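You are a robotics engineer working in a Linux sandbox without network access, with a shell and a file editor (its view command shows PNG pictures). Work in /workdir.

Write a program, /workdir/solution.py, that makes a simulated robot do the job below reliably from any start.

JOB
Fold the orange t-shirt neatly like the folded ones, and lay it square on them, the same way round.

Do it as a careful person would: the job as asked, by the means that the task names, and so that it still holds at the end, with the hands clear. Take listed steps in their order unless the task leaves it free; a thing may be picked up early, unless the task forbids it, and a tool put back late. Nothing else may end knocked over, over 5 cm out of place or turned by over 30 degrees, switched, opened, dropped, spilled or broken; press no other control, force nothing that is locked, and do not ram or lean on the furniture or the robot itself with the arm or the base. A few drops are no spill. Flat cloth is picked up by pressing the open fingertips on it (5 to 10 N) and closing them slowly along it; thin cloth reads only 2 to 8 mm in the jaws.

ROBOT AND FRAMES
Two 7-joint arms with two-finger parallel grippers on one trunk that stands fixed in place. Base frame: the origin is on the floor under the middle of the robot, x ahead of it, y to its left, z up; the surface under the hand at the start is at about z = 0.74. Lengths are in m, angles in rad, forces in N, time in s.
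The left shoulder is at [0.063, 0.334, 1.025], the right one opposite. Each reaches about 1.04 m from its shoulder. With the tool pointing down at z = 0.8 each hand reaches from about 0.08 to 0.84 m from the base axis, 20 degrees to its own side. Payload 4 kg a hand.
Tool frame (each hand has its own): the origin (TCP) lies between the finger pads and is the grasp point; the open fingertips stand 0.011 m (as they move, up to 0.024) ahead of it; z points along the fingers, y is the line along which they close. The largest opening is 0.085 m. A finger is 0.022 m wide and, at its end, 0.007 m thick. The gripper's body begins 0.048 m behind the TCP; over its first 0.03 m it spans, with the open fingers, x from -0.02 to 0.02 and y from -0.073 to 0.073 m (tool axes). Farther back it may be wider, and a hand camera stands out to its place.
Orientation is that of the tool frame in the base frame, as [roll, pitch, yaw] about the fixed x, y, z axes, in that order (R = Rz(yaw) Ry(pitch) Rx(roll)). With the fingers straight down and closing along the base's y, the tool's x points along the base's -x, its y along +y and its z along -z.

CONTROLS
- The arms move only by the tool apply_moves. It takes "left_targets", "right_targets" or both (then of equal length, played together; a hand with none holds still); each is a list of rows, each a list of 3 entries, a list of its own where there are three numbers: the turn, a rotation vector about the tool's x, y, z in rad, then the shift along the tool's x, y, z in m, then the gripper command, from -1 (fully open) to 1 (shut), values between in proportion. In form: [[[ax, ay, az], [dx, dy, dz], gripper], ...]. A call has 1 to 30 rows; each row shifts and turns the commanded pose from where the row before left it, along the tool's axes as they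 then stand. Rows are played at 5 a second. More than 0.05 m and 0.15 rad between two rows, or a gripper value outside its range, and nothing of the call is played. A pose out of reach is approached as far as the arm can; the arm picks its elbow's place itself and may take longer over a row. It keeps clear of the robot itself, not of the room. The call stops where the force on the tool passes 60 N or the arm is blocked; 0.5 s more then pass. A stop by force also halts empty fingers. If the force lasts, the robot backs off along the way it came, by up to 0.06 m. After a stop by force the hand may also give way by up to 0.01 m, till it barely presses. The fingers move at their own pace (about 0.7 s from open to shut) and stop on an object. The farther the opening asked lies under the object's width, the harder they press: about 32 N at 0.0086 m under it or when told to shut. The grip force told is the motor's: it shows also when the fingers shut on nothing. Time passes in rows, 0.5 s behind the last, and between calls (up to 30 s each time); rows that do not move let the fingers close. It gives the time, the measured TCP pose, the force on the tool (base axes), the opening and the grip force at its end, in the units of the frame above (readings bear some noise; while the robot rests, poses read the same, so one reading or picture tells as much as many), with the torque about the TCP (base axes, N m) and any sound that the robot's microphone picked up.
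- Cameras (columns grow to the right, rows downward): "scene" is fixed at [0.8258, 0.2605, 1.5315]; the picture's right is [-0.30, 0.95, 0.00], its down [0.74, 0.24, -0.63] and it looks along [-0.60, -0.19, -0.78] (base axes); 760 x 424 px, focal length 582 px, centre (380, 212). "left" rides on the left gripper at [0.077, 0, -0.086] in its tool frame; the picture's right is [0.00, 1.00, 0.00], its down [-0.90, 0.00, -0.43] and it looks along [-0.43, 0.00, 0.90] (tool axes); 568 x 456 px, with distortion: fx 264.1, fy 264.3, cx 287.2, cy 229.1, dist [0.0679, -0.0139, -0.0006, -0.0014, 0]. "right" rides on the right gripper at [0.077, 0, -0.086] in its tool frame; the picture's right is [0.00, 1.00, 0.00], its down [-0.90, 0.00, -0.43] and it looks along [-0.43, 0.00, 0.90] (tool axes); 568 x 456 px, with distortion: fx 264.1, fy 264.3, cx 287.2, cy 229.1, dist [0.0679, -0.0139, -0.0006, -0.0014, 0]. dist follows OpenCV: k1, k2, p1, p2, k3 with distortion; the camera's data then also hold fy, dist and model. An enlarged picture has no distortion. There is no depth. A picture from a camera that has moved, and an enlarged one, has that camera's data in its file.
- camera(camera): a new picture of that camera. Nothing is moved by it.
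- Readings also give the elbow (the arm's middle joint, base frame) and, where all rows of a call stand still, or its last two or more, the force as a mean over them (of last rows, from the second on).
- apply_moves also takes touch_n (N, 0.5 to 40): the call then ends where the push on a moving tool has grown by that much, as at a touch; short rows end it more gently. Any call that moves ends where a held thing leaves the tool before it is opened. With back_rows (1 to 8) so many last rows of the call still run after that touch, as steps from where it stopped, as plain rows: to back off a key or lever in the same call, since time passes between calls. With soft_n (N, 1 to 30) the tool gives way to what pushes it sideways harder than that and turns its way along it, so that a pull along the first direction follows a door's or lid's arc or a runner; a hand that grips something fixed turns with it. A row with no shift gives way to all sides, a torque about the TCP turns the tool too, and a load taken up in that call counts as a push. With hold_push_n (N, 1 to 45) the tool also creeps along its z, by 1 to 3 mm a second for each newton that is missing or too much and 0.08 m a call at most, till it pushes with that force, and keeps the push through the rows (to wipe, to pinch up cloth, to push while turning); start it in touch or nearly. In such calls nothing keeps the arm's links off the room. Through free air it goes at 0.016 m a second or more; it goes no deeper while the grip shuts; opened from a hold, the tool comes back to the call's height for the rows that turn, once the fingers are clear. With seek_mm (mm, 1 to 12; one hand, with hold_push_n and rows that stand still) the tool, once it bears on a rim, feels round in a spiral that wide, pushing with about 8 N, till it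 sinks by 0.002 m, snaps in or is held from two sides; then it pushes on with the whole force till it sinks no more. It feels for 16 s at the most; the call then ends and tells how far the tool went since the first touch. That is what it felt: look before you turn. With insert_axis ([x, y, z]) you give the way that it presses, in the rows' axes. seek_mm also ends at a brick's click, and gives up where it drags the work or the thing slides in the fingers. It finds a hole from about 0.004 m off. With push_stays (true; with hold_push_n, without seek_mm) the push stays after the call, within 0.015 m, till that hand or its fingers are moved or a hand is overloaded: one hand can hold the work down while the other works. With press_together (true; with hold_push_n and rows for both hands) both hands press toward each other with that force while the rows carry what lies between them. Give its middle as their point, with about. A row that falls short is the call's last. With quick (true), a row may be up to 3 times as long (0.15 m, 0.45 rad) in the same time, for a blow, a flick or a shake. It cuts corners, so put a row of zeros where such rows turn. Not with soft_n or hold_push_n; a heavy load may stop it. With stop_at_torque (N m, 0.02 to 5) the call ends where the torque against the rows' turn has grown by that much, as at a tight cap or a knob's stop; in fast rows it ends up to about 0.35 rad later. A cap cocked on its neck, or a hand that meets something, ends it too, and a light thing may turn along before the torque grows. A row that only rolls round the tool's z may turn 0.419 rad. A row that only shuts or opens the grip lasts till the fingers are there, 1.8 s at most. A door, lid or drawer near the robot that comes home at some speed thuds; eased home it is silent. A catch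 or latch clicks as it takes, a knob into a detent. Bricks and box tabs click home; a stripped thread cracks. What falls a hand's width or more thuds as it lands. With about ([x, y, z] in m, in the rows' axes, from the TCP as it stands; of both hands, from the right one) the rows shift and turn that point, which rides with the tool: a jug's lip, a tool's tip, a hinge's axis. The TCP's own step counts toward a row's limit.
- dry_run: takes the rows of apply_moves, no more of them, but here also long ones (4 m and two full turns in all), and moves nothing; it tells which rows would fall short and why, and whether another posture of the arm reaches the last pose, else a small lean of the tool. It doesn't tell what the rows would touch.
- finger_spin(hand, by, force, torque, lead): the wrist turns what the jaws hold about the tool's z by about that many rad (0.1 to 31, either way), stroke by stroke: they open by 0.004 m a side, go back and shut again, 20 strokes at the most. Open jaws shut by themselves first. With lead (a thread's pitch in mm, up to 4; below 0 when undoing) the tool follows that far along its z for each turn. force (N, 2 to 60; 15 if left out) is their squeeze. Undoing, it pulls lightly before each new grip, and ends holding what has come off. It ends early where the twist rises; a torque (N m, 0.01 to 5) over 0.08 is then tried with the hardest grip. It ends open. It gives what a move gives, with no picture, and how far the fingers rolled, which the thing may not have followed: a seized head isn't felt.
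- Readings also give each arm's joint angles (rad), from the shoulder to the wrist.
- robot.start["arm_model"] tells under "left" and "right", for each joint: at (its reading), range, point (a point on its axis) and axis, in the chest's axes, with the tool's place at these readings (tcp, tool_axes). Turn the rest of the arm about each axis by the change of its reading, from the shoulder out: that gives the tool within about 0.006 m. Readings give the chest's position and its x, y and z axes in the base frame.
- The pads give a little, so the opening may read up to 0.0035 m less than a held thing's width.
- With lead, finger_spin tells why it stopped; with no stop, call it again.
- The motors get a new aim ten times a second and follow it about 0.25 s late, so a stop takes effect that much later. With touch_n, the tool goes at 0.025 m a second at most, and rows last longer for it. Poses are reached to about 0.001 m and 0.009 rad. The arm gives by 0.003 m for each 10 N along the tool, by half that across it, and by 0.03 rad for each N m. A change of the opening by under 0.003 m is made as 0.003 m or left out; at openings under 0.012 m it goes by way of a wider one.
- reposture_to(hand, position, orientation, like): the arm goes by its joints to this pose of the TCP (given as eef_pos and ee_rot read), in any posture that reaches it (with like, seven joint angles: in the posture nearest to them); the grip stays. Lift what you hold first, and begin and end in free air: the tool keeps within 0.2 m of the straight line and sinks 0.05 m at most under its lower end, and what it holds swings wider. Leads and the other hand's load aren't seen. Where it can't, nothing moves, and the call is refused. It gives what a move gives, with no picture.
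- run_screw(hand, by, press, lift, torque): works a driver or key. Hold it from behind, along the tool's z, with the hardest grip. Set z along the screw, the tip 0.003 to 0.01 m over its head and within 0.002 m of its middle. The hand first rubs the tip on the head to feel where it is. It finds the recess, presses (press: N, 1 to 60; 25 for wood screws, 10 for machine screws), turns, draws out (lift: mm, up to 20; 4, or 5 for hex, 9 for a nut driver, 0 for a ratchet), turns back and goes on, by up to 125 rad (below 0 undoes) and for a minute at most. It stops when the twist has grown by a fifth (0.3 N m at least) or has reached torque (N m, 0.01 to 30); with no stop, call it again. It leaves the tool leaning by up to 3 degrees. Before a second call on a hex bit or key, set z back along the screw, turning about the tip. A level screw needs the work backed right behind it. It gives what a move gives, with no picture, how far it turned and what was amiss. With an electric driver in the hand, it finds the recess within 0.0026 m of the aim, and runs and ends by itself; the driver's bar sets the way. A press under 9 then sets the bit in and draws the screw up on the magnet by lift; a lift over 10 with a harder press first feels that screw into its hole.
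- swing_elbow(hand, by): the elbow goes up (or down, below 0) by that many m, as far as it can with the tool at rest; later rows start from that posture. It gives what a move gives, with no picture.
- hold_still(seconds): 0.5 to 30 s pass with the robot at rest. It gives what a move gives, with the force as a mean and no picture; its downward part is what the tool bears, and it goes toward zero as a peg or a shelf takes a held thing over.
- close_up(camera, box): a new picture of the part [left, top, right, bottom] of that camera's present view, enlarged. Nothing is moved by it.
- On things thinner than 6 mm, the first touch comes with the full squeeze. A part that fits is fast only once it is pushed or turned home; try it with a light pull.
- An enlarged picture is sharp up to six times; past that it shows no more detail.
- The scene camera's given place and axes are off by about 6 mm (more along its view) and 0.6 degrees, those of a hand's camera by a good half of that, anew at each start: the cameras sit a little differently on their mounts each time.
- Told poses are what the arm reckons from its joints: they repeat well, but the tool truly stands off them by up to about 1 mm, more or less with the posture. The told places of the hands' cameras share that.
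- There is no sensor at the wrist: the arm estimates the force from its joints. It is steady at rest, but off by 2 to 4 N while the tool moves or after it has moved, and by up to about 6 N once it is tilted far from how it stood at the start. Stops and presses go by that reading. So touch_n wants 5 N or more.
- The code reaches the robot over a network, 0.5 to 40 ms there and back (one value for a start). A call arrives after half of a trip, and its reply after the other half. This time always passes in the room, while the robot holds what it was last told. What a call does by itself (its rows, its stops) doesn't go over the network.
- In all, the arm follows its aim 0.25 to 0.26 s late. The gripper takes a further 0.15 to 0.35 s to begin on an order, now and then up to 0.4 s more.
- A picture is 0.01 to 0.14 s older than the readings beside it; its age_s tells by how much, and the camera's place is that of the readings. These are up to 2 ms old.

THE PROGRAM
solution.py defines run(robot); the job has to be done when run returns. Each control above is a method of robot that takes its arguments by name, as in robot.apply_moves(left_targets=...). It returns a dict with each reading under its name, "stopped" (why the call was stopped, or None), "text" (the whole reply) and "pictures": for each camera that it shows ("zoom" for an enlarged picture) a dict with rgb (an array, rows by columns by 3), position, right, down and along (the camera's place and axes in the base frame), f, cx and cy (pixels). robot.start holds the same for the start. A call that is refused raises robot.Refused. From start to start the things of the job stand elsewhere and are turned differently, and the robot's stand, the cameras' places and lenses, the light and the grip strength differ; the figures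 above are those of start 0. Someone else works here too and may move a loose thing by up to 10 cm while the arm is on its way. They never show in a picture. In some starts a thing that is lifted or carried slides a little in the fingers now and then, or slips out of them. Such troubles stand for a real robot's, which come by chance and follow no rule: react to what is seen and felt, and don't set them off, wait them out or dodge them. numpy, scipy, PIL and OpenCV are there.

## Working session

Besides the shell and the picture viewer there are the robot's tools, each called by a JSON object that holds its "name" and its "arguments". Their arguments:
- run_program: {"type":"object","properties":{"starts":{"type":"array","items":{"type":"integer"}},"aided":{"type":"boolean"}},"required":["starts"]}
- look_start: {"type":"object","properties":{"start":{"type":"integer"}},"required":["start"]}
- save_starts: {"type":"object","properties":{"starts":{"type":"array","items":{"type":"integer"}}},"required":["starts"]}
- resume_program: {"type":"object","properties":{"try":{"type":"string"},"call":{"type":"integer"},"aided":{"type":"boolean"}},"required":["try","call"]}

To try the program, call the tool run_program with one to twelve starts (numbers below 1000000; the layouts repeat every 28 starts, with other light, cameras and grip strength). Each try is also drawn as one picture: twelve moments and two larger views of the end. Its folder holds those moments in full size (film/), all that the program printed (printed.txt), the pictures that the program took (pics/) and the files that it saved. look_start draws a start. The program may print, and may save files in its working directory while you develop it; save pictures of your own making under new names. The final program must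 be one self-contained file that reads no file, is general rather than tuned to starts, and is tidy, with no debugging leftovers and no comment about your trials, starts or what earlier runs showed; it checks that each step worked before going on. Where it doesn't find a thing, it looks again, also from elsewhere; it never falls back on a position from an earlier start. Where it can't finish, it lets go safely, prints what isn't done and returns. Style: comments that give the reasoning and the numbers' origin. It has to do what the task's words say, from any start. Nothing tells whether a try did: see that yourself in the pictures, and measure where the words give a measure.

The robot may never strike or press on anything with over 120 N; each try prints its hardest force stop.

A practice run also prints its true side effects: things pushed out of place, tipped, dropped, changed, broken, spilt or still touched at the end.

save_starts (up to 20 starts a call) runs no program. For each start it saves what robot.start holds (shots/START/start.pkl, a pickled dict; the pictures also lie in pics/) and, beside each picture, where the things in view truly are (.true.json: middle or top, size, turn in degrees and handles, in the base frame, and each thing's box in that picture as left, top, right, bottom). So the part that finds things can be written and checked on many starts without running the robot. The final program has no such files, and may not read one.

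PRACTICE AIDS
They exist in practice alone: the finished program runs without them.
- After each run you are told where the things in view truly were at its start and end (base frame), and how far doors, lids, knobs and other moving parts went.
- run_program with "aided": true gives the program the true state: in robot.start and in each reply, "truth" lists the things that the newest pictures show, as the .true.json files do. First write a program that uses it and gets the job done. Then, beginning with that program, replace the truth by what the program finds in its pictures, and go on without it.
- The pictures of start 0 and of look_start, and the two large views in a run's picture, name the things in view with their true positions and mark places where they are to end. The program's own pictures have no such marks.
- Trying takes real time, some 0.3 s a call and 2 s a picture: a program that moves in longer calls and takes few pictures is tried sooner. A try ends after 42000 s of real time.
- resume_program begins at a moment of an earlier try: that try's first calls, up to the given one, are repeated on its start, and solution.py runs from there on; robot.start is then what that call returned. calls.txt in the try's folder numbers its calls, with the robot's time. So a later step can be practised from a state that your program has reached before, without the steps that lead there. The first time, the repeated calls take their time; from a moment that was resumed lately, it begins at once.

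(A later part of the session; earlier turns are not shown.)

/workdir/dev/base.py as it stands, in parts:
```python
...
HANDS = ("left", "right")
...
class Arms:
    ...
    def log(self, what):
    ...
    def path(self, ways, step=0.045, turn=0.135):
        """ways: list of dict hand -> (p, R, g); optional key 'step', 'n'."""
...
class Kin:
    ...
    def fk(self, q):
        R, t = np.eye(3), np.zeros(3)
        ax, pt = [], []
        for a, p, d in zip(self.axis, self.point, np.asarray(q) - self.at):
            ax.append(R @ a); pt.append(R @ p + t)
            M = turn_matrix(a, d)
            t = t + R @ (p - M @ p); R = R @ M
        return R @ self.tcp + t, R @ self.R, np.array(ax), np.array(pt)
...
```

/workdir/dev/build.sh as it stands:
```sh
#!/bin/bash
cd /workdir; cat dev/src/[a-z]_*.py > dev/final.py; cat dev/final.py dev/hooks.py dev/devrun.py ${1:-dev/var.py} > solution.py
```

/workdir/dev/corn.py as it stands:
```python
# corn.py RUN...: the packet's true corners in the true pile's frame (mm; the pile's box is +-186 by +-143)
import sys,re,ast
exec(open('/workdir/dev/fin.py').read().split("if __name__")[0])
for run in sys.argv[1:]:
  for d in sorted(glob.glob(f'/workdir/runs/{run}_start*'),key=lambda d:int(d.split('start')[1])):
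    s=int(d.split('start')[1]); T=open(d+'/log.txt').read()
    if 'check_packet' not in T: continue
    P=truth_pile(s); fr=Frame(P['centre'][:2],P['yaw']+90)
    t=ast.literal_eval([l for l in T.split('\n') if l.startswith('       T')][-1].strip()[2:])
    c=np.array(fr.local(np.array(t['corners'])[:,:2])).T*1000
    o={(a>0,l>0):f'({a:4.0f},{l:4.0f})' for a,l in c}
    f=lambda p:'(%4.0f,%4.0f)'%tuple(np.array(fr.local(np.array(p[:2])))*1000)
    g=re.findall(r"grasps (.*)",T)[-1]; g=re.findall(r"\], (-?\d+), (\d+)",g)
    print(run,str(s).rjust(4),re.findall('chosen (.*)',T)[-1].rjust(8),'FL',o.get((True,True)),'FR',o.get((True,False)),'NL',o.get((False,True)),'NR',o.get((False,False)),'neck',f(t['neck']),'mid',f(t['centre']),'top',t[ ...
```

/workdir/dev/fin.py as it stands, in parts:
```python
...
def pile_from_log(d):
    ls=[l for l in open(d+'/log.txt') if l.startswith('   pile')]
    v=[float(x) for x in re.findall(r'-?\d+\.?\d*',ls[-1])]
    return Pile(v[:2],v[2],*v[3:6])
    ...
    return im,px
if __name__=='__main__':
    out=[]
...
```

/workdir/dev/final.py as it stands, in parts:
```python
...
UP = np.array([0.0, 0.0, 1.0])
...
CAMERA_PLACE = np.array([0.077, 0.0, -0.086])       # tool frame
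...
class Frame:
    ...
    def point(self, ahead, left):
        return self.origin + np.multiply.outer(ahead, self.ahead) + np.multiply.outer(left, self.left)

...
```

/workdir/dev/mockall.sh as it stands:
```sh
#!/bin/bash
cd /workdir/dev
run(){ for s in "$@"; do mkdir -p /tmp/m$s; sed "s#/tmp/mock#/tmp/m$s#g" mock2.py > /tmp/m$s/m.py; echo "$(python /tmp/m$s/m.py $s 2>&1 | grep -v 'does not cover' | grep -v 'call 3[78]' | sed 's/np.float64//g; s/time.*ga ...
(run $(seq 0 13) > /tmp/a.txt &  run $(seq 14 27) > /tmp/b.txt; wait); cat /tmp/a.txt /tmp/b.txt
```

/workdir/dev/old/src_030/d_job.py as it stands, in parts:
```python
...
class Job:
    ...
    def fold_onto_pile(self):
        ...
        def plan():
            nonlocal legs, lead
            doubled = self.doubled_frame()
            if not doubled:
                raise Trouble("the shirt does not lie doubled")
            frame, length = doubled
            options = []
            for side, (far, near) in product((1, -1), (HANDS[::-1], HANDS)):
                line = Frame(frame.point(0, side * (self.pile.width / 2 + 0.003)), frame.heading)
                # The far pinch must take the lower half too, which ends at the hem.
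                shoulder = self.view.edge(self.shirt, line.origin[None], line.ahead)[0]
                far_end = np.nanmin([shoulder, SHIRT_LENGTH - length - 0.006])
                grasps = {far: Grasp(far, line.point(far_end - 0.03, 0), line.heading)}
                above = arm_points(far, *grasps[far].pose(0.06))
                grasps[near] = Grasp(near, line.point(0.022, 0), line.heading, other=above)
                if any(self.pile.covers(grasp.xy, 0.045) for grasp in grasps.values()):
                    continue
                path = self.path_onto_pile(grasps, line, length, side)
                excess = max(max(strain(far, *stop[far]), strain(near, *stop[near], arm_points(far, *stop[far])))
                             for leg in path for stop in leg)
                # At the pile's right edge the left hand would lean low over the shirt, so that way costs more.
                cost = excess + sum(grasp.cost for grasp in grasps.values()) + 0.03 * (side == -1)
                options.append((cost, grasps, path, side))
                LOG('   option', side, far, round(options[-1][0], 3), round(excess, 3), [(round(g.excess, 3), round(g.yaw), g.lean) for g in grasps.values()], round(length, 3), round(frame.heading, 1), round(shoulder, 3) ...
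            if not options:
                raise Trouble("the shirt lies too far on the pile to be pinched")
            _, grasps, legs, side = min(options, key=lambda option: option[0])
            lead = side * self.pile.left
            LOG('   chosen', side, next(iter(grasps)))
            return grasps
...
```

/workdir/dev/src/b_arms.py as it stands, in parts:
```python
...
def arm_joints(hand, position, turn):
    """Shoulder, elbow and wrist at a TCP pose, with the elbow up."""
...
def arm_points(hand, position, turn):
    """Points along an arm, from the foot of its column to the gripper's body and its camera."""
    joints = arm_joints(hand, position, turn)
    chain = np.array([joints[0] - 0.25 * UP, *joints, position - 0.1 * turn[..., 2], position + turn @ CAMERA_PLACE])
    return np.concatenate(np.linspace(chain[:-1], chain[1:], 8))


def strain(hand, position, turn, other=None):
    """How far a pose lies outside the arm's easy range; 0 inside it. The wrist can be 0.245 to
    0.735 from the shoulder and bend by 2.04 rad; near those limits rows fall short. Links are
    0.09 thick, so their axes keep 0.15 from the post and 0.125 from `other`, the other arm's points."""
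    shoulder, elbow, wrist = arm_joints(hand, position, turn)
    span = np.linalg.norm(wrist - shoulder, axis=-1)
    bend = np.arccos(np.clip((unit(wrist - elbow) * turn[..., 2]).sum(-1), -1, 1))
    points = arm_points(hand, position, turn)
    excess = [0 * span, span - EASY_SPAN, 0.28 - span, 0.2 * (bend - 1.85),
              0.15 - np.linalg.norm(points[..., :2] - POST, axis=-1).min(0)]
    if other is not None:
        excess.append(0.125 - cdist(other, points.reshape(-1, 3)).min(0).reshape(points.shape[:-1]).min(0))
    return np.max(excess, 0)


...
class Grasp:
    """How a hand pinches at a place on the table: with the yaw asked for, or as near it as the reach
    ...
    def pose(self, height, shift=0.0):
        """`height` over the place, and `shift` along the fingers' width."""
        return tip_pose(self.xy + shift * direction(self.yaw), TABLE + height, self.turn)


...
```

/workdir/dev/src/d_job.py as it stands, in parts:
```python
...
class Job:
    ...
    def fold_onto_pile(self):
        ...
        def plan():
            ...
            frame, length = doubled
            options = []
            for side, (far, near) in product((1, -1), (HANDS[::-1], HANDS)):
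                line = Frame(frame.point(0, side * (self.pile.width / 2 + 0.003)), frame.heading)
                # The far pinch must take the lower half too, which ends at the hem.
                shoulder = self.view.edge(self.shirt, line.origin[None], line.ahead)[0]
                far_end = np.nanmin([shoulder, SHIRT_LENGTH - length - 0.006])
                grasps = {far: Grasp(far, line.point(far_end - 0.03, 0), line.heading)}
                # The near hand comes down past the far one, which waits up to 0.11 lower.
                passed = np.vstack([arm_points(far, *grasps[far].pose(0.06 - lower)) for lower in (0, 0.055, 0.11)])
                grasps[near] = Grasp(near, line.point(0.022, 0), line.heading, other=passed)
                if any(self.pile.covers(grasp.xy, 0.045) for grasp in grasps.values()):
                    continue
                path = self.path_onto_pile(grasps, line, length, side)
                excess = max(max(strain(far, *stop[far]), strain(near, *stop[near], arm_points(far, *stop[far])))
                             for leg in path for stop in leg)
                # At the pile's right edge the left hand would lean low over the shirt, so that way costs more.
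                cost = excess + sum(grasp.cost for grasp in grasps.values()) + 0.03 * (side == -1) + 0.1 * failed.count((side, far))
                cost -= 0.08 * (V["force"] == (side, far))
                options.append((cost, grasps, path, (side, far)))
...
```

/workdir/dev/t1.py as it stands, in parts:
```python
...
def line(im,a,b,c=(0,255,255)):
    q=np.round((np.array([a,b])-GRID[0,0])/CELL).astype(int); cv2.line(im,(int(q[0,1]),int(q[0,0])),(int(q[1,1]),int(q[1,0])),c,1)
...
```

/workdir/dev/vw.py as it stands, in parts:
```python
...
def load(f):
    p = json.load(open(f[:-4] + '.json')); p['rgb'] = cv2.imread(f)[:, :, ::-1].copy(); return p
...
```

```bash
cd /workdir/dev; cat > gap.py <<'E'
# gaps between the arms (true joints) wherever the robot complained, and the smallest it accepted
import sys,re,pickle
exec(open('/workdir/dev/fin.py').read().split("if __name__")[0])
from base import Kin
def pts(K,q):
    p,R,_,pt=K.fk(np.array(q)); c=np.array([pt[0]-0.25*UP,pt[1],pt[3],pt[5],pt[6],p-0.1*R[:,2]]); 
    P=np.linspace(c[:-1],c[1:],12).transpose(1,0,2).reshape(-1,3); n=np.repeat(['col','upper','fore','w','hand'],12)
    return P,n,p+R@CAMERA_PLACE,p,R
rows=[]
for d in sorted(glob.glob('/workdir/runs/0[23]*_start*')):
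    if not os.path.exists(d+'/log.txt') or int(d.split('/')[-1][:3])<22: continue
    s=int(d.split('start')[1]); st=pickle.load(open(f'/workdir/shots/{s%28}/start.pkl','rb')); K={h:Kin(st,h) for h in HANDS}
    L=open(d+'/log.txt').read().split('\n')
    for a,b in zip(L,L[1:]):
        if not b.strip().startswith('J '): continue
        q=eval(b.strip()[2:].replace('] [','], [')); A=pts(K['left'],q[0]); B=pts(K['right'],q[1])
        D=cdist(A[0],B[0]); i,j=np.unravel_index(D.argmin(),D.shape)
        cl=cdist(A[2][None],B[0])[0]; cr=cdist(B[2][None],A[0])[0]
        m=cdist(arm_points('left',*A[3:])[np.arange(40)%5!=4],arm_points('right',*B[3:])[np.arange(40)%5!=4]).min()
        rows.append(('other arm' in a,round(D.min(),3),A[1][i],B[1][j],round(cl.min(),3),B[1][cl.argmin()],round(cr.min(),3),A[1][cr.argmin()],round(m,3),d[-11:],a.split()[0]))
seen=set()
for r in rows:
    if r[0] and r[9] not in seen: print(*r); seen.add(r[9])
print('accepted'); ok=[r for r in rows if not r[0]]
for r in sorted(ok,key=lambda r:r[1])[:10]: print(*r)
print('camera')
for r in sorted(ok,key=lambda r:min(r[4],r[6]))[:10]: print(*r)
E
python gap.py
```

```text
True 0.104 upper fore 0.418 hand 0.277 fore 0.261 027_start15 #11
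True 0.134 hand fore 0.082 w 0.313 hand 0.136 031_start25 #107
accepted
False 0.085 upper fore 0.37 hand 0.215 hand 0.088 027_start15 #7
False 0.102 upper fore 0.369 hand 0.215 hand 0.104 027_start15 #6
False 0.117 fore fore 0.346 hand 0.191 hand 0.117 /030_start7 #104
False 0.118 fore fore 0.385 hand 0.218 w 0.154 /025_start4 #88
False 0.119 w upper 0.198 upper 0.368 hand 0.12 026_start14 #109
False 0.12 fore fore 0.203 hand 0.357 hand 0.122 030_start13 #121
False 0.122 fore upper 0.203 hand 0.358 hand 0.123 030_start26 #118
False 0.122 fore fore 0.173 hand 0.328 hand 0.125 031_start26 #106
False 0.123 hand upper 0.175 upper 0.403 hand 0.131 026_start20 #109
False 0.123 fore fore 0.173 hand 0.327 hand 0.126 030_start26 #106
camera
False 0.133 hand fore 0.08 w 0.315 hand 0.136 031_start25 #130
False 0.134 hand fore 0.081 w 0.312 hand 0.135 031_start25 #137
False 0.136 hand fore 0.083 w 0.318 hand 0.138 031_start25 #106
False 0.135 hand fore 0.083 w 0.313 hand 0.136 031_start25 #113
False 0.146 w w 0.273 hand 0.086 w 0.146 026_start11 #110
False 0.129 w fore 0.087 w 0.332 hand 0.133 031_start13 #104
False 0.129 w fore 0.09 w 0.335 hand 0.133 031_start13 #105
False 0.133 w fore 0.091 fore 0.339 hand 0.136 030_start13 #104
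False 0.149 w w 0.267 hand 0.097 w 0.149 030_start11 #114
False 0.145 w w 0.266 hand 0.102 w 0.145 031_start11 #114
```

```bash
cd /workdir/dev; python - <<'E'
p='src/b_arms.py'; s=open(p).read()
s=s.replace('''    """Points along an arm, from the foot of its column to the gripper's body and its camera."""
    joints = arm_joints(hand, position, turn)
    chain = np.array([joints[0] - 0.25 * UP, *joints, position - 0.1 * turn[..., 2], position + turn @ CAMERA_PLACE])
''','''    """Points along an arm, from the foot of its column to the gripper's body and on toward the
    camera, which needs 0.03 less room than a link."""
    joints, camera = arm_joints(hand, position, turn), position + turn @ (CAMERA_PLACE - [0.03, 0, 0])
    chain = np.array([joints[0] - 0.25 * UP, *joints, position - 0.1 * turn[..., 2], camera])
''')
open(p,'w').write(s)
p='src/d_job.py'; s=open(p).read()
s=s.replace('''                # The near hand comes down past the far one, which waits up to 0.11 lower.
                passed = np.vstack([arm_points(far, *grasps[far].pose(0.06 - lower)) for lower in (0, 0.055, 0.11)])
                grasps[near] = Grasp(near, line.point(0.022, 0), line.heading, other=passed)
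''','''                above = arm_points(far, *grasps[far].pose(0.06))
                grasps[near] = Grasp(near, line.point(0.022, 0), line.heading, other=above)
''')
open(p,'w').write(s)
E
./build.sh; time ./mockall.sh
```

```text
start 0  ((0.135), 115) cpu 11   1 right 0.013 0.005 6 27 0 6| 1 left 0.0 0.0 0 0 0 0| -1 right -0.046 0.004 0 0 0 0| -1 left 0.032 0.002 0 0 0 0| -1 right| END 0/0 0.046  -23/0 0.044  
start 1  ((0.133), 116) cpu 11   1 right 0.01 0.006 6 18 0 0| 1 left 0.001 0.001 0 0 0 0| -1 right -0.044 0.006 0 0 0 0| -1 left 0.03 0.0 0 0 0 0| -1 right| END 0/0 0.046  -23/0 0.044  
start 2  ((0.124), 106) cpu 12   1 right 0.018 0.005 6 33 0 12| 1 left 0.012 0.012 0 0 0 0| -1 right -0.044 0.006 0 0 0 0| -1 left 0.03 0.0 0 6 0 0| -1 right| END 0/0 0.046  -44/0 0.046  
start 3  ((0.133), 114) cpu 10   1 right 0.011 0.004 6 24 0 3| 1 left 0.001 0.001 0 0 0 0| -1 right -0.046 0.004 0 0 0 0| -1 left 0.033 0.003 0 0 0 0| -1 right| END 0/0 0.046  -32/0 0.042  
start 4  ((0.136), 124) cpu 10   1 right 0.008 0.005 6 15 0 0| 1 left 0.0 0.0 0 0 0 0| -1 right -0.042 0.008 0 0 0 0| -1 left 0.03 0.0 0 0 0 0| -1 right| END 0/0 0.046  -35/0 0.041  
start 5  ((0.136), 110) cpu 12   1 right 0.009 0.005 0 21 0 3| 1 left 0.0 0.0 0 0 0 0| -1 right -0.046 0.004 0 0 0 0| -1 left 0.03 0.0 0 0 0 0| -1 right| END 0/0 0.046  -30/0 0.043  
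start 6  ((0.131), 111) cpu 10   1 right 0.117 0.005 6 36 -132 42| 1 left 0.005 0.005 0 0 0 0| -1 right -0.046 0.004 0 0 0 0| -1 left 0.03 0.0 0 0 0 0| -1 right| END 0/0 0.046  -36/0 0.041  
start 7  ((0.127), 107) cpu 10   1 right 0.013 0.006 6 24 0 6| 1 left 0.008 0.008 0 0 0 0| -1 right -0.046 0.004 0 0 0 0| -1 left 0.031 0.0 0 12 0 0| -1 right| END 0/0 0.046  -38/0 0.041  
start 8  ((0.111), 118) cpu 11   1 right 0.025 0.004 12 39 0 15| 1 left 0.003 0.003 0 0 0 0| -1 right -0.045 0.005 0 0 0 0| -1 left 0.033 0.003 0 3 0 0| -1 right| END 0/0 0.046  -17/0 0.045  
start 9  ((0.124), 122) cpu 11   1 right 0.015 0.007 6 27 0 6| 1 left 0.002 0.002 0 0 0 0| -1 right -0.041 0.009 0 0 0 0| -1 left 0.033 0.003 0 0 0 0| -1 right| END 0/0 0.046  -29/0 0.043  
start 10  ((0.125), 107) cpu 13   1 right 0.008 0.004 6 18 0 0| 1 left 0.059 0.059 0 0 0 0| -1 right -0.044 0.006 0 0 0 0| -1 left 0.072 0.04 0 15 0 0| -1 right| END 0/0 0.046  -46/0 0.049  
start 11  ((0.118), 125) cpu 15   1 right 0.14 0.003 0.05 48 60 0 0| 1 left 0.069 0.004 0 0 36 60| -1 right -0.034 0.002 6 33 0 15| -1 left 0.04 0.003 0 0 12 21| -1 right| END 0/0 0.046  -1/0 0.046  
start 12  ((0.142), 112) cpu 13   1 right 0.009 0.009 0 6 0 0| 1 left 0.023 0.023 0 0 0 0| -1 right 0.035 0.005 0 0 0 0| -1 left 0.034 0.004 0 0 0 0| 1 right| END 0/0 0.046  0/0 0.046  
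start 13  ((0.121), 106) cpu 11   1 right 0.015 0.004 6 30 0 9| 1 left 0.035 0.035 0 0 0 0| -1 right -0.044 0.006 0 0 0 0| -1 left 0.049 0.019 0 9 0 0| -1 right| END 0/0 0.046  -38/0 0.041  
start 14  ((0.127), 112) cpu 10   1 right 0.022 0.021 0 9 0 0| 1 left 0.057 0.057 0 0 0 0| -1 right -0.042 0.008 0 0 0 0| -1 left 0.056 0.026 0 9 0 0| -1 right| END 0/0 0.046  -70/0 0.082  
start 15  ((0.11), 65) cpu 11   1 right 0.216 0.02 0.096 54 60 0 0| 1 left 0.1 0.003 0 0 54 57| -1 right -0.026 0.004 12 39 0 15| -1 left 0.054 0.003 0 0 24 30| -1 right| END 2/9 0.048  -10/0 0.046  
start 16  ((0.13), 124) cpu 11   1 right 0.007 0.006 0 9 0 0| 1 left 0.045 0.045 0 0 0 0| -1 right 0.036 0.006 0 0 0 0| -1 left 0.05 0.018 0 12 0 0| 1 right| END 0/0 0.046  -8/0 0.046  
start 17  ((0.129), 123) cpu 10   1 right 0.009 0.006 6 15 0 0| 1 left 0.004 0.004 0 0 0 0| -1 right -0.041 0.009 0 0 0 0| -1 left 0.034 0.004 0 0 0 0| -1 right| END 0/0 0.046  -29/0 0.043  
start 18  ((0.117), 111) cpu 10   1 right 0.006 0.006 0 3 0 0| 1 left 0.089 0.089 0 0 0 0| -1 right -0.045 0.005 0 0 0 0| -1 left 0.094 0.061 0 15 0 0| -1 right| END 0/0 0.046  -63/0 0.075  
start 19  ((0.152), 117) cpu 11   1 right 0.103 0.003 54 60 0 0| 1 left 0.121 0.002 0 0 66 48| -1 right -0.046 0.001 6 15 0 0| -1 left 0.036 0.006 0 0 0 0| -1 right| END 0/0 0.046  0/0 0.046  
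start 20  ((0.132), 124) cpu 11   1 right 0.005 0.005 0 0 0 0| 1 left 0.064 0.064 0 0 0 0| -1 right 0.036 0.006 0 0 0 0| -1 left 0.069 0.039 0 9 0 0| 1 right| END 0/0 0.046  -8/0 0.046  
start 21  ((0.129), 112) cpu 11   1 right 0.006 0.006 0 0 0 0| 1 left 0.059 0.059 0 0 0 0| -1 right -0.043 0.007 0 0 0 0| -1 left 0.07 0.04 0 3 0 0| -1 right| END 0/0 0.046  -46/0 0.049  
start 22  ((0.127), 124) cpu 12   1 right 0.006 0.006 0 0 0 0| 1 left 0.037 0.037 0 0 0 0| -1 right 0.038 0.008 0 0 0 0| -1 left 0.04 0.01 0 3 0 0| 1 right| END 0/0 0.046  -8/0 0.046  
start 23  ((0.123), 114) cpu 12   1 right 0.01 0.005 0 21 0 3| 1 left 0.0 0.0 0 0 0 0| -1 right -0.042 0.008 0 0 0 0| -1 left 0.031 0.001 0 0 0 0| -1 right| END 0/0 0.046  -26/0 0.044  
start 24  ((0.135), 116) cpu 13   1 right 0.011 0.007 6 18 0 0| 1 left 0.0 0.0 0 0 0 0| -1 right -0.046 0.004 0 0 0 0| -1 left 0.03 0.0 0 0 0 0| -1 right| END 0/0 0.046  -19/0 0.045  
start 25  ((0.134), 118) cpu 13   1 right 0.053 0.005 6 39 -36 18| 1 left 0.004 0.004 0 0 0 0| -1 right -0.046 0.004 0 0 0 0| -1 left 0.032 0.001 0 3 0 0| -1 right| END 0/0 0.046  -22/0 0.044  
start 26  ((0.112), 106) cpu 14   1 right 0.015 0.013 0 12 0 0| 1 left 0.107 0.107 0 0 0 0| -1 right -0.045 0.005 0 0 0 0| -1 left 0.121 0.083 0 27 0 9| -1 right| END 0/0 0.046  -67/0 0.08  
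start 27  ((0.126), 125) cpu 14   1 right 0.119 0.006 6 36 -132 42| 1 left 0.005 0.005 0 0 0 0| -1 right -0.043 0.007 0 0 0 0| -1 left 0.034 0.004 0 0 0 0| -1 right| END 0/0 0.046  -22/0 0.044  
real	2m50.478s
user	5m20.502s
sys	0m11.550s
```

{"name": "run_program", "arguments": {"starts": [1008,1012,1015,1033,1031,1021,1018,1029,12,1024,1030,1028], "aided": true}}

```text
start 1008: the program ran to its end; ended at 239 s after 130 calls; force stops 0; side effects: none; picture: runs/035_start1008/film.png
truly, at the start (base frame, m): orange t-shirt middle [0.511, 0.134, 0.764], its own corners (two of the hem, then the upper outer ends) [[0.356, 0.224, 0.742], [0.297, 0.131, 0.755], [0.569, -0.054, 0.741], [0.439, 0.22, 0.775]], the middle of its top edge [0.665, 0.136, 0.742], 27% lying open; folded orange t-shirt middle [0.544, -0.301, 0.769], turned -88.0 degrees; folded orange t-shirt middle [0.55, -0.307, 0.749], turned -91.0 degrees
truly, at the end (base frame, m): orange t-shirt middle [0.542, -0.304, 0.791], its own corners (two of the hem, then the upper outer ends) [[0.694, -0.226, 0.781], [0.657, -0.347, 0.781], [0.594, -0.271, 0.786], [0.642, -0.299, 0.78]], the middle of its top edge [0.715, -0.309, 0.781], 29% lying open; folded orange t-shirt middle [0.544, -0.301, 0.769], turned -88.0 degrees
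The shirt lies folded on the pile.

start 1012: the program ran to its end; ended at 240 s after 129 calls; force stops 0; side effects: none; picture: runs/035_start1012/film.png
truly, at the start (base frame, m): orange t-shirt middle [0.478, 0.056, 0.764], its own corners (two of the hem, then the upper outer ends) [[0.327, 0.153, 0.742], [0.264, 0.064, 0.754], [0.526, -0.135, 0.741], [0.41, 0.145, 0.775]], the middle of its top edge [0.632, 0.05, 0.742], 27% lying open; folded orange t-shirt middle [0.488, -0.363, 0.769], turned -76.0 degrees; folded orange t-shirt middle [0.493, -0.366, 0.749], turned -79.0 degrees
truly, at the end (base frame, m): orange t-shirt middle [0.485, -0.373, 0.792], its own corners (two of the hem, then the upper outer ends) [[0.628, -0.253, 0.781], [0.611, -0.381, 0.784], [0.524, -0.331, 0.792], [0.552, -0.335, 0.781]], the middle of its top edge [0.651, -0.341, 0.781], 28% lying open; folded orange t-shirt middle [0.488, -0.363, 0.769], turned -76.0 degrees
The shirt lies folded on the pile.

start 1015: the program ran to its end; ended at 234 s after 127 calls; force stops 0; side effects: none; picture: runs/035_start1015/film.png
truly, at the start (base frame, m): orange t-shirt middle [0.573, 0.064, 0.764], its own corners (two of the hem, then the upper outer ends) [[0.424, 0.164, 0.742], [0.359, 0.075, 0.755], [0.618, -0.127, 0.741], [0.507, 0.155, 0.775]], the middle of its top edge [0.727, 0.057, 0.742], 27% lying open; folded orange t-shirt middle [0.539, -0.369, 0.769], turned -87.0 degrees; folded orange t-shirt middle [0.544, -0.374, 0.749], turned -89.0 degrees
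truly, at the end (base frame, m): orange t-shirt middle [0.535, -0.385, 0.793], its own corners (two of the hem, then the upper outer ends) [[0.694, -0.299, 0.787], [0.645, -0.43, 0.787], [0.587, -0.372, 0.799], [0.597, -0.333, 0.78]], the middle of its top edge [0.71, -0.359, 0.781], 28% lying open; folded orange t-shirt middle [0.539, -0.369, 0.769], turned -87.0 degrees
The shirt lies folded on the pile.

start 1033: the program ran to its end; ended at 250 s after 137 calls; force stops 0; side effects: none; picture: runs/035_start1033/film.png
truly, at the start (base frame, m): orange t-shirt middle [0.568, 0.157, 0.764], its own corners (two of the hem, then the upper outer ends) [[0.412, 0.247, 0.742], [0.354, 0.154, 0.755], [0.626, -0.031, 0.741], [0.495, 0.243, 0.775]], the middle of its top edge [0.722, 0.16, 0.742], 27% lying open; folded orange t-shirt middle [0.56, -0.287, 0.769], turned -92.0 degrees; folded orange t-shirt middle [0.566, -0.298, 0.749], turned -94.0 degrees
truly, at the end (base frame, m): orange t-shirt middle [0.547, -0.298, 0.792], its own corners (two of the hem, then the upper outer ends) [[0.673, -0.236, 0.781], [0.69, -0.348, 0.791], [0.602, -0.25, 0.791], [0.609, -0.257, 0.78]], the middle of its top edge [0.727, -0.3, 0.782], 29% lying open; folded orange t-shirt middle [0.56, -0.287, 0.769], turned -92.0 degrees
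Not done: the shirt lies on the pile, but stands out over its edges.

start 1031: the program ran to its end; ended at 241 s after 129 calls; force stops 0; side effects: none; picture: runs/035_start1031/film.png
truly, at the start (base frame, m): orange t-shirt middle [0.508, 0.094, 0.764], its own corners (two of the hem, then the upper outer ends) [[0.355, 0.187, 0.742], [0.294, 0.095, 0.755], [0.562, -0.096, 0.741], [0.438, 0.181, 0.775]], the middle of its top edge [0.663, 0.093, 0.742], 27% lying open; folded orange t-shirt middle [0.5, -0.356, 0.769], turned -98.0 degrees; folded orange t-shirt middle [0.504, -0.368, 0.749], turned -100.0 degrees
truly, at the end (base frame, m): orange t-shirt middle [0.496, -0.366, 0.792], its own corners (two of the hem, then the upper outer ends) [[0.671, -0.274, 0.781], [0.602, -0.43, 0.79], [0.548, -0.335, 0.785], [0.56, -0.389, 0.78]], the middle of its top edge [0.669, -0.405, 0.781], 28% lying open; folded orange t-shirt middle [0.5, -0.356, 0.769], turned -98.0 degrees
The shirt lies folded on the pile.

start 1021: the program ran to its end; ended at 268 s after 156 calls; force stops 0; side effects: none; picture: runs/035_start1021/film.png
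truly, at the start (base frame, m): orange t-shirt middle [0.569, 0.112, 0.764], its own corners (two of the hem, then the upper outer ends) [[0.416, 0.204, 0.742], [0.355, 0.113, 0.755], [0.624, -0.077, 0.741], [0.499, 0.199, 0.775]], the middle of its top edge [0.724, 0.111, 0.742], 27% lying open; folded orange t-shirt middle [0.618, -0.347, 0.769], turned -98.0 degrees; folded orange t-shirt middle [0.621, -0.358, 0.749], turned -101.0 degrees
truly, at the end (base frame, m): orange t-shirt middle [0.591, -0.346, 0.793], its own corners (two of the hem, then the upper outer ends) [[0.741, -0.305, 0.781], [0.731, -0.39, 0.782], [0.642, -0.363, 0.78], [0.639, -0.395, 0.806]], the middle of its top edge [0.766, -0.373, 0.781], 27% lying open; folded orange t-shirt middle [0.618, -0.347, 0.769], turned -98.0 degrees
In fold_onto_pile: the arms cannot follow the path.
The shirt lies folded on the pile.

start 1018: the program ran to its end; ended at 244 s after 130 calls; force stops 0; side effects: none; picture: runs/035_start1018/film.png
truly, at the start (base frame, m): orange t-shirt middle [0.55, 0.036, 0.764], its own corners (two of the hem, then the upper outer ends) [[0.4, 0.134, 0.742], [0.336, 0.044, 0.755], [0.598, -0.155, 0.741], [0.482, 0.126, 0.775]], the middle of its top edge [0.704, 0.03, 0.742], 27% lying open; folded orange t-shirt middle [0.571, -0.409, 0.769], turned -99.0 degrees; folded orange t-shirt middle [0.574, -0.419, 0.749], turned -101.0 degrees
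truly, at the end (base frame, m): orange t-shirt middle [0.563, -0.416, 0.791], its own corners (two of the hem, then the upper outer ends) [[0.732, -0.376, 0.781], [0.687, -0.483, 0.783], [0.605, -0.389, 0.791], [0.663, -0.399, 0.78]], the middle of its top edge [0.735, -0.44, 0.781], 28% lying open; folded orange t-shirt middle [0.571, -0.409, 0.769], turned -99.0 degrees
The shirt lies folded on the pile.

start 1029: the program ran to its end; ended at 248 s after 140 calls; force stops 0; side effects: none; picture: runs/035_start1029/film.png
truly, at the start (base frame, m): orange t-shirt middle [0.49, -0.027, 0.764], its own corners (two of the hem, then the upper outer ends) [[0.34, 0.071, 0.742], [0.276, -0.019, 0.755], [0.537, -0.218, 0.741], [0.422, 0.063, 0.775]], the middle of its top edge [0.644, -0.033, 0.742], 27% lying open; folded orange t-shirt middle [0.507, -0.449, 0.769], turned -103.0 degrees; folded orange t-shirt middle [0.509, -0.454, 0.749], turned -105.0 degrees
truly, at the end (base frame, m): orange t-shirt middle [0.499, -0.467, 0.793], its own corners (two of the hem, then the upper outer ends) [[0.683, -0.405, 0.781], [0.587, -0.541, 0.794], [0.554, -0.441, 0.8], [0.603, -0.454, 0.78]], the middle of its top edge [0.658, -0.517, 0.781], 27% lying open; folded orange t-shirt middle [0.507, -0.449, 0.769], turned -103.0 degrees
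Not done: the shirt lies on the pile, but stands out over its edges.

start 12: the program ran to its end; ended at 236 s after 129 calls; force stops 0; side effects: none; picture: runs/035_start12/film.png
truly, at the start (base frame, m): orange t-shirt middle [0.484, 0.038, 0.764], its own corners (two of the hem, then the upper outer ends) [[0.342, 0.148, 0.742], [0.271, 0.064, 0.755], [0.516, -0.156, 0.741], [0.424, 0.133, 0.775]], the middle of its top edge [0.637, 0.02, 0.742], 27% lying open; folded orange t-shirt middle [0.505, -0.408, 0.769], turned -102.0 degrees; folded orange t-shirt middle [0.506, -0.414, 0.749], turned -105.0 degrees
truly, at the end (base frame, m): orange t-shirt middle [0.497, -0.414, 0.792], its own corners (two of the hem, then the upper outer ends) [[0.643, -0.377, 0.781], [0.621, -0.496, 0.787], [0.558, -0.447, 0.78], [0.563, -0.467, 0.797]], the middle of its top edge [0.668, -0.446, 0.781], 28% lying open; folded orange t-shirt middle [0.505, -0.408, 0.769], turned -102.0 degrees
The shirt lies folded on the pile.

start 1024: the program ran to its end; ended at 239 s after 130 calls; force stops 0; side effects: none; picture: runs/035_start1024/film.png
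truly, at the start (base frame, m): orange t-shirt middle [0.521, -0.011, 0.764], its own corners (two of the hem, then the upper outer ends) [[0.364, 0.077, 0.742], [0.306, -0.016, 0.755], [0.581, -0.198, 0.741], [0.447, 0.075, 0.775]], the middle of its top edge [0.675, -0.006, 0.742], 27% lying open; folded orange t-shirt middle [0.531, -0.421, 0.769], turned -84.0 degrees; folded orange t-shirt middle [0.536, -0.423, 0.749], turned -87.0 degrees
truly, at the end (base frame, m): orange t-shirt middle [0.534, -0.43, 0.792], its own corners (two of the hem, then the upper outer ends) [[0.677, -0.33, 0.781], [0.695, -0.448, 0.785], [0.616, -0.432, 0.78], [0.584, -0.443, 0.804]], the middle of its top edge [0.702, -0.406, 0.781], 28% lying open; folded orange t-shirt middle [0.531, -0.421, 0.769], turned -84.0 degrees
The shirt lies folded on the pile.

start 1030: the program ran to its end; ended at 230 s after 129 calls; force stops 0; side effects: none; picture: runs/035_start1030/film.png
truly, at the start (base frame, m): orange t-shirt middle [0.476, 0.006, 0.764], its own corners (two of the hem, then the upper outer ends) [[0.317, 0.089, 0.742], [0.262, -0.007, 0.755], [0.543, -0.179, 0.741], [0.4, 0.089, 0.775]], the middle of its top edge [0.63, 0.016, 0.742], 27% lying open; folded orange t-shirt middle [0.5, -0.43, 0.769], turned -85.0 degrees; folded orange t-shirt middle [0.505, -0.433, 0.749], turned -87.0 degrees
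truly, at the end (base frame, m): orange t-shirt middle [0.497, -0.444, 0.792], its own corners (two of the hem, then the upper outer ends) [[0.628, -0.38, 0.781], [0.646, -0.485, 0.781], [0.563, -0.408, 0.78], [0.542, -0.446, 0.8]], the middle of its top edge [0.673, -0.42, 0.781], 29% lying open; folded orange t-shirt middle [0.5, -0.43, 0.769], turned -85.0 degrees
The shirt lies folded on the pile.

start 1028: the program ran to its end; ended at 237 s after 128 calls; force stops 0; side effects: none; picture: runs/035_start1028/film.png
truly, at the start (base frame, m): orange t-shirt middle [0.472, -0.022, 0.764], its own corners (two of the hem, then the upper outer ends) [[0.326, 0.081, 0.742], [0.259, -0.006, 0.755], [0.513, -0.215, 0.741], [0.408, 0.07, 0.775]], the middle of its top edge [0.626, -0.034, 0.742], 27% lying open; folded orange t-shirt middle [0.497, -0.461, 0.769], turned -91.0 degrees; folded orange t-shirt middle [0.503, -0.472, 0.749], turned -94.0 degrees
truly, at the end (base frame, m): orange t-shirt middle [0.488, -0.466, 0.794], its own corners (two of the hem, then the upper outer ends) [[0.609, -0.385, 0.781], [0.611, -0.475, 0.789], [0.554, -0.483, 0.78], [0.55, -0.423, 0.799]], the middle of its top edge [0.67, -0.472, 0.781], 29% lying open; folded orange t-shirt middle [0.497, -0.461, 0.769], turned -91.0 degrees
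The shirt lies folded on the pile.
```

```bash
cd /workdir; python dev/corn.py 035; python dev/lean.py 035; python dev/fin.py 035; grep -H "out of reach\|REFUSED" runs/035_start*/log.txt | sed 's/l \[.*F=\[[^]]*\] \[/[/' | cut -c10-260 | awk -F'#' '{c[$1]++; if (c[$1]<4) print}'
```

```text
035   12  1 right FL ( 151, 144) FR ( 155,-147) NL (-171, 122) NR (-166,-128) neck ( 167,  -3) mid (  -7,  -8) top 0.821 [('0', '0'), ('0', '0')] mine (  -5,  -2)
035 1008 -1 right FL ( 162, 149) FR ( 147,-146) NL (-156, 120) NR (-173,-136) neck ( 171, -14) mid (  -2,  -3) top 0.814 [('1', '0'), ('1', '0')] mine (  -2,  -2)
035 1012 -1 right FL ( 157, 135) FR ( 149,-144) NL (-157,  90) NR (-174,-144) neck ( 163, -18) mid (  -5,  -9) top 0.821 [('0', '0'), ('0', '0')] mine (  -0,  -2)
035 1015 -1 right FL ( 171, 123) FR ( 137,-147) NL (-165,  91) NR (-173,-156) neck ( 171,   1) mid (  -5, -16) top 0.819 [('1', '0'), ('1', '3')] mine (  -4,  -5)
035 1018 -1 right FL ( 159, 130) FR ( 148,-149) NL (-160, 108) NR (-173,-156) neck ( 167,  -5) mid (  -7,  -8) top 0.821 [('1', '0'), ('1', '0')] mine (  -5,  -4)
035 1021  1 right FL ( 137, 137) FR ( 133,-135) NL (-184, 130) NR (-188,-110) neck ( 150,  -5) mid ( -27,  -3) top 0.822 [('7', '30'), ('1', '12')] mine (  -5,  -2)
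035 1024  1 right FL ( 154, 139) FR ( 161,-155) NL (-161, 126) NR (-153,-127) neck ( 172,  -3) mid (   2,  -9) top 0.819 [('0', '0'), ('0', '0')] mine (   2,  -4)
035 1028  1 right FL ( 132, 143) FR ( 162,-141) NL (-182, 117) NR (-178,-104) neck ( 173,  -8) mid (  -9,  -5) top 0.821 [('0', '0'), ('0', '0')] mine (  -3,  -4)
035 1029 -1 right FL ( 151, 130) FR ( 143,-171) NL (-160,  79) NR (-176,-152) neck ( 162, -32) mid (  -4, -19) top 0.827 [('0', '0'), ('0', '0')] mine (  -4,  -7)
035 1030  1 right FL ( 145, 134) FR ( 162,-149) NL (-177, 126) NR (-157,-124) neck ( 173,  -5) mid (  -4, -14) top 0.824 [('0', '0'), ('0', '0')] mine (   1,  -6)
035 1031 -1 right FL ( 161, 138) FR ( 154,-143) NL (-155, 101) NR (-179,-135) neck ( 174, -25) mid (  -3, -10) top 0.822 [('-1', '0'), ('-1', '0')] mine (   2,  -5)
035 1033 -1 right FL ( 124, 134) FR ( 160,-150) NL (-189,  92) NR (-166,-153) neck ( 167,  -7) mid ( -13, -11) top 0.822 [('0', '0'), ('0', '0')] mine (   0,   0)
 12 r fwd   16 side    1 tip ( 117, 453) | l fwd    1 side  -52 tip (-157, 429) | neck-slR  118 neck-slL  122 neck  187 slR   69 neck below far tip  103 hemR  148
1008 r fwd   24 side    0 tip ( 128, 463) | l fwd    0 side  -42 tip (-149, 437) | neck-slR  122 neck-slL   86 neck  186 slR   64 neck below far tip   99 hemR  126
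1012 r fwd   15 side   -4 tip ( 129, 460) | l fwd    3 side  -73 tip (-149, 434) | neck-slR  135 neck-slL  108 neck  178 slR   43 neck below far tip  107 hemR  133
1015 r fwd   22 side   -2 tip ( 131, 456) | l fwd   -0 side  -49 tip (-150, 430) | neck-slR  132 neck-slL  125 neck  190 slR   58 neck below far tip  125 hemR  118
1018 r fwd   28 side   -1 tip ( 128, 462) | l fwd   -1 side  -59 tip (-151, 431) | neck-slR  131 neck-slL   89 neck  183 slR   52 neck below far tip  103 hemR  144
1021 r fwd   31 side    4 tip ( 125, 460) | l fwd    1 side  -54 tip (-151, 430) | neck-slR  133 neck-slL  121 neck  166 slR   33 neck below far tip  115 hemR  131
1024 r fwd   21 side   -5 tip ( 123, 465) | l fwd    1 side  -58 tip (-151, 436) | neck-slR   95 neck-slL  131 neck  181 slR   86 neck below far tip   99 hemR  175
1028 r fwd   18 side   -3 tip ( 123, 457) | l fwd    2 side  -58 tip (-151, 430) | neck-slR  117 neck-slL  125 neck  179 slR   62 neck below far tip  111 hemR  142
1029 r fwd   18 side   -1 tip ( 125, 453) | l fwd    1 side  -60 tip (-152, 427) | neck-slR  127 neck-slL   87 neck  185 slR   58 neck below far tip   78 hemR  112
1030 r fwd   17 side   -4 tip ( 121, 456) | l fwd    2 side  -60 tip (-152, 428) | neck-slR  108 neck-slL  133 neck  175 slR   66 neck below far tip  102 hemR  157
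1031 r fwd   18 side    2 tip ( 126, 464) | l fwd   -1 side  -45 tip (-152, 436) | neck-slR  127 neck-slL  114 neck  179 slR   52 neck below far tip   97 hemR  122
1033 r fwd   24 side    2 tip ( 117, 463) | l fwd    0 side  -42 tip (-158, 434) | neck-slR  113 neck-slL  117 neck  167 slR   54 neck below far tip   90 hemR  144
start1015/log.txt:#38 [ 1182s] t=78.4 apply6 ['left hand out of reach, approached as far as the arm can: row 6 (row 6: joint 4 at its end (1 is at the shoulder); short by 0.008 m and 0.0 rad)']
start1021/log.txt:#38 [ 1389s] t=74.5 apply6 ['left hand out of reach, approached as far as the arm can: row 6 (row 6: joint 4 at its end (1 is at the shoulder); short by 0.011 m and 0.0 rad)']
start1021/log.txt:#105 [ 2970s] t=195.9 apply3 ['left hand out of reach, approached as far as the arm can: row 1 (row 1: the arm would meet the other arm; short by 0.012 m and 0.0 rad)']
start1021/log.txt:#106 [ 2973s] t=196.6 apply2 ['left hand out of reach, approached as far as the arm can: row 1 (row 1: the arm would meet the other arm; short by 0.043 m and 0.0 rad)']
start1024/log.txt:#38 [ 1181s] t=79.7 apply6 ['left hand out of reach, approached as far as the arm can: row 6 (row 6: joint 4 at its end (1 is at the shoulder); short by 0.01 m and 0.0 rad)']
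start1028/log.txt:#38 [ 1072s] t=76.2 apply6 ['left hand out of reach, approached as far as the arm can: row 6 (row 6: joint 4 at its end (1 is at the shoulder); short by 0.01 m and 0.0 rad)']
start1029/log.txt:#38 [ 1119s] t=73.5 apply6 ['left hand out of reach, approached as far as the arm can: row 6 (row 6: joint 4 at its end (1 is at the shoulder); short by 0.01 m and 0.0 rad)']
start1030/log.txt:#38 [ 1089s] t=74.2 apply6 ['left hand out of reach, approached as far as the arm can: row 6 (row 6: joint 4 at its end (1 is at the shoulder); short by 0.01 m and 0.0 rad)']
```

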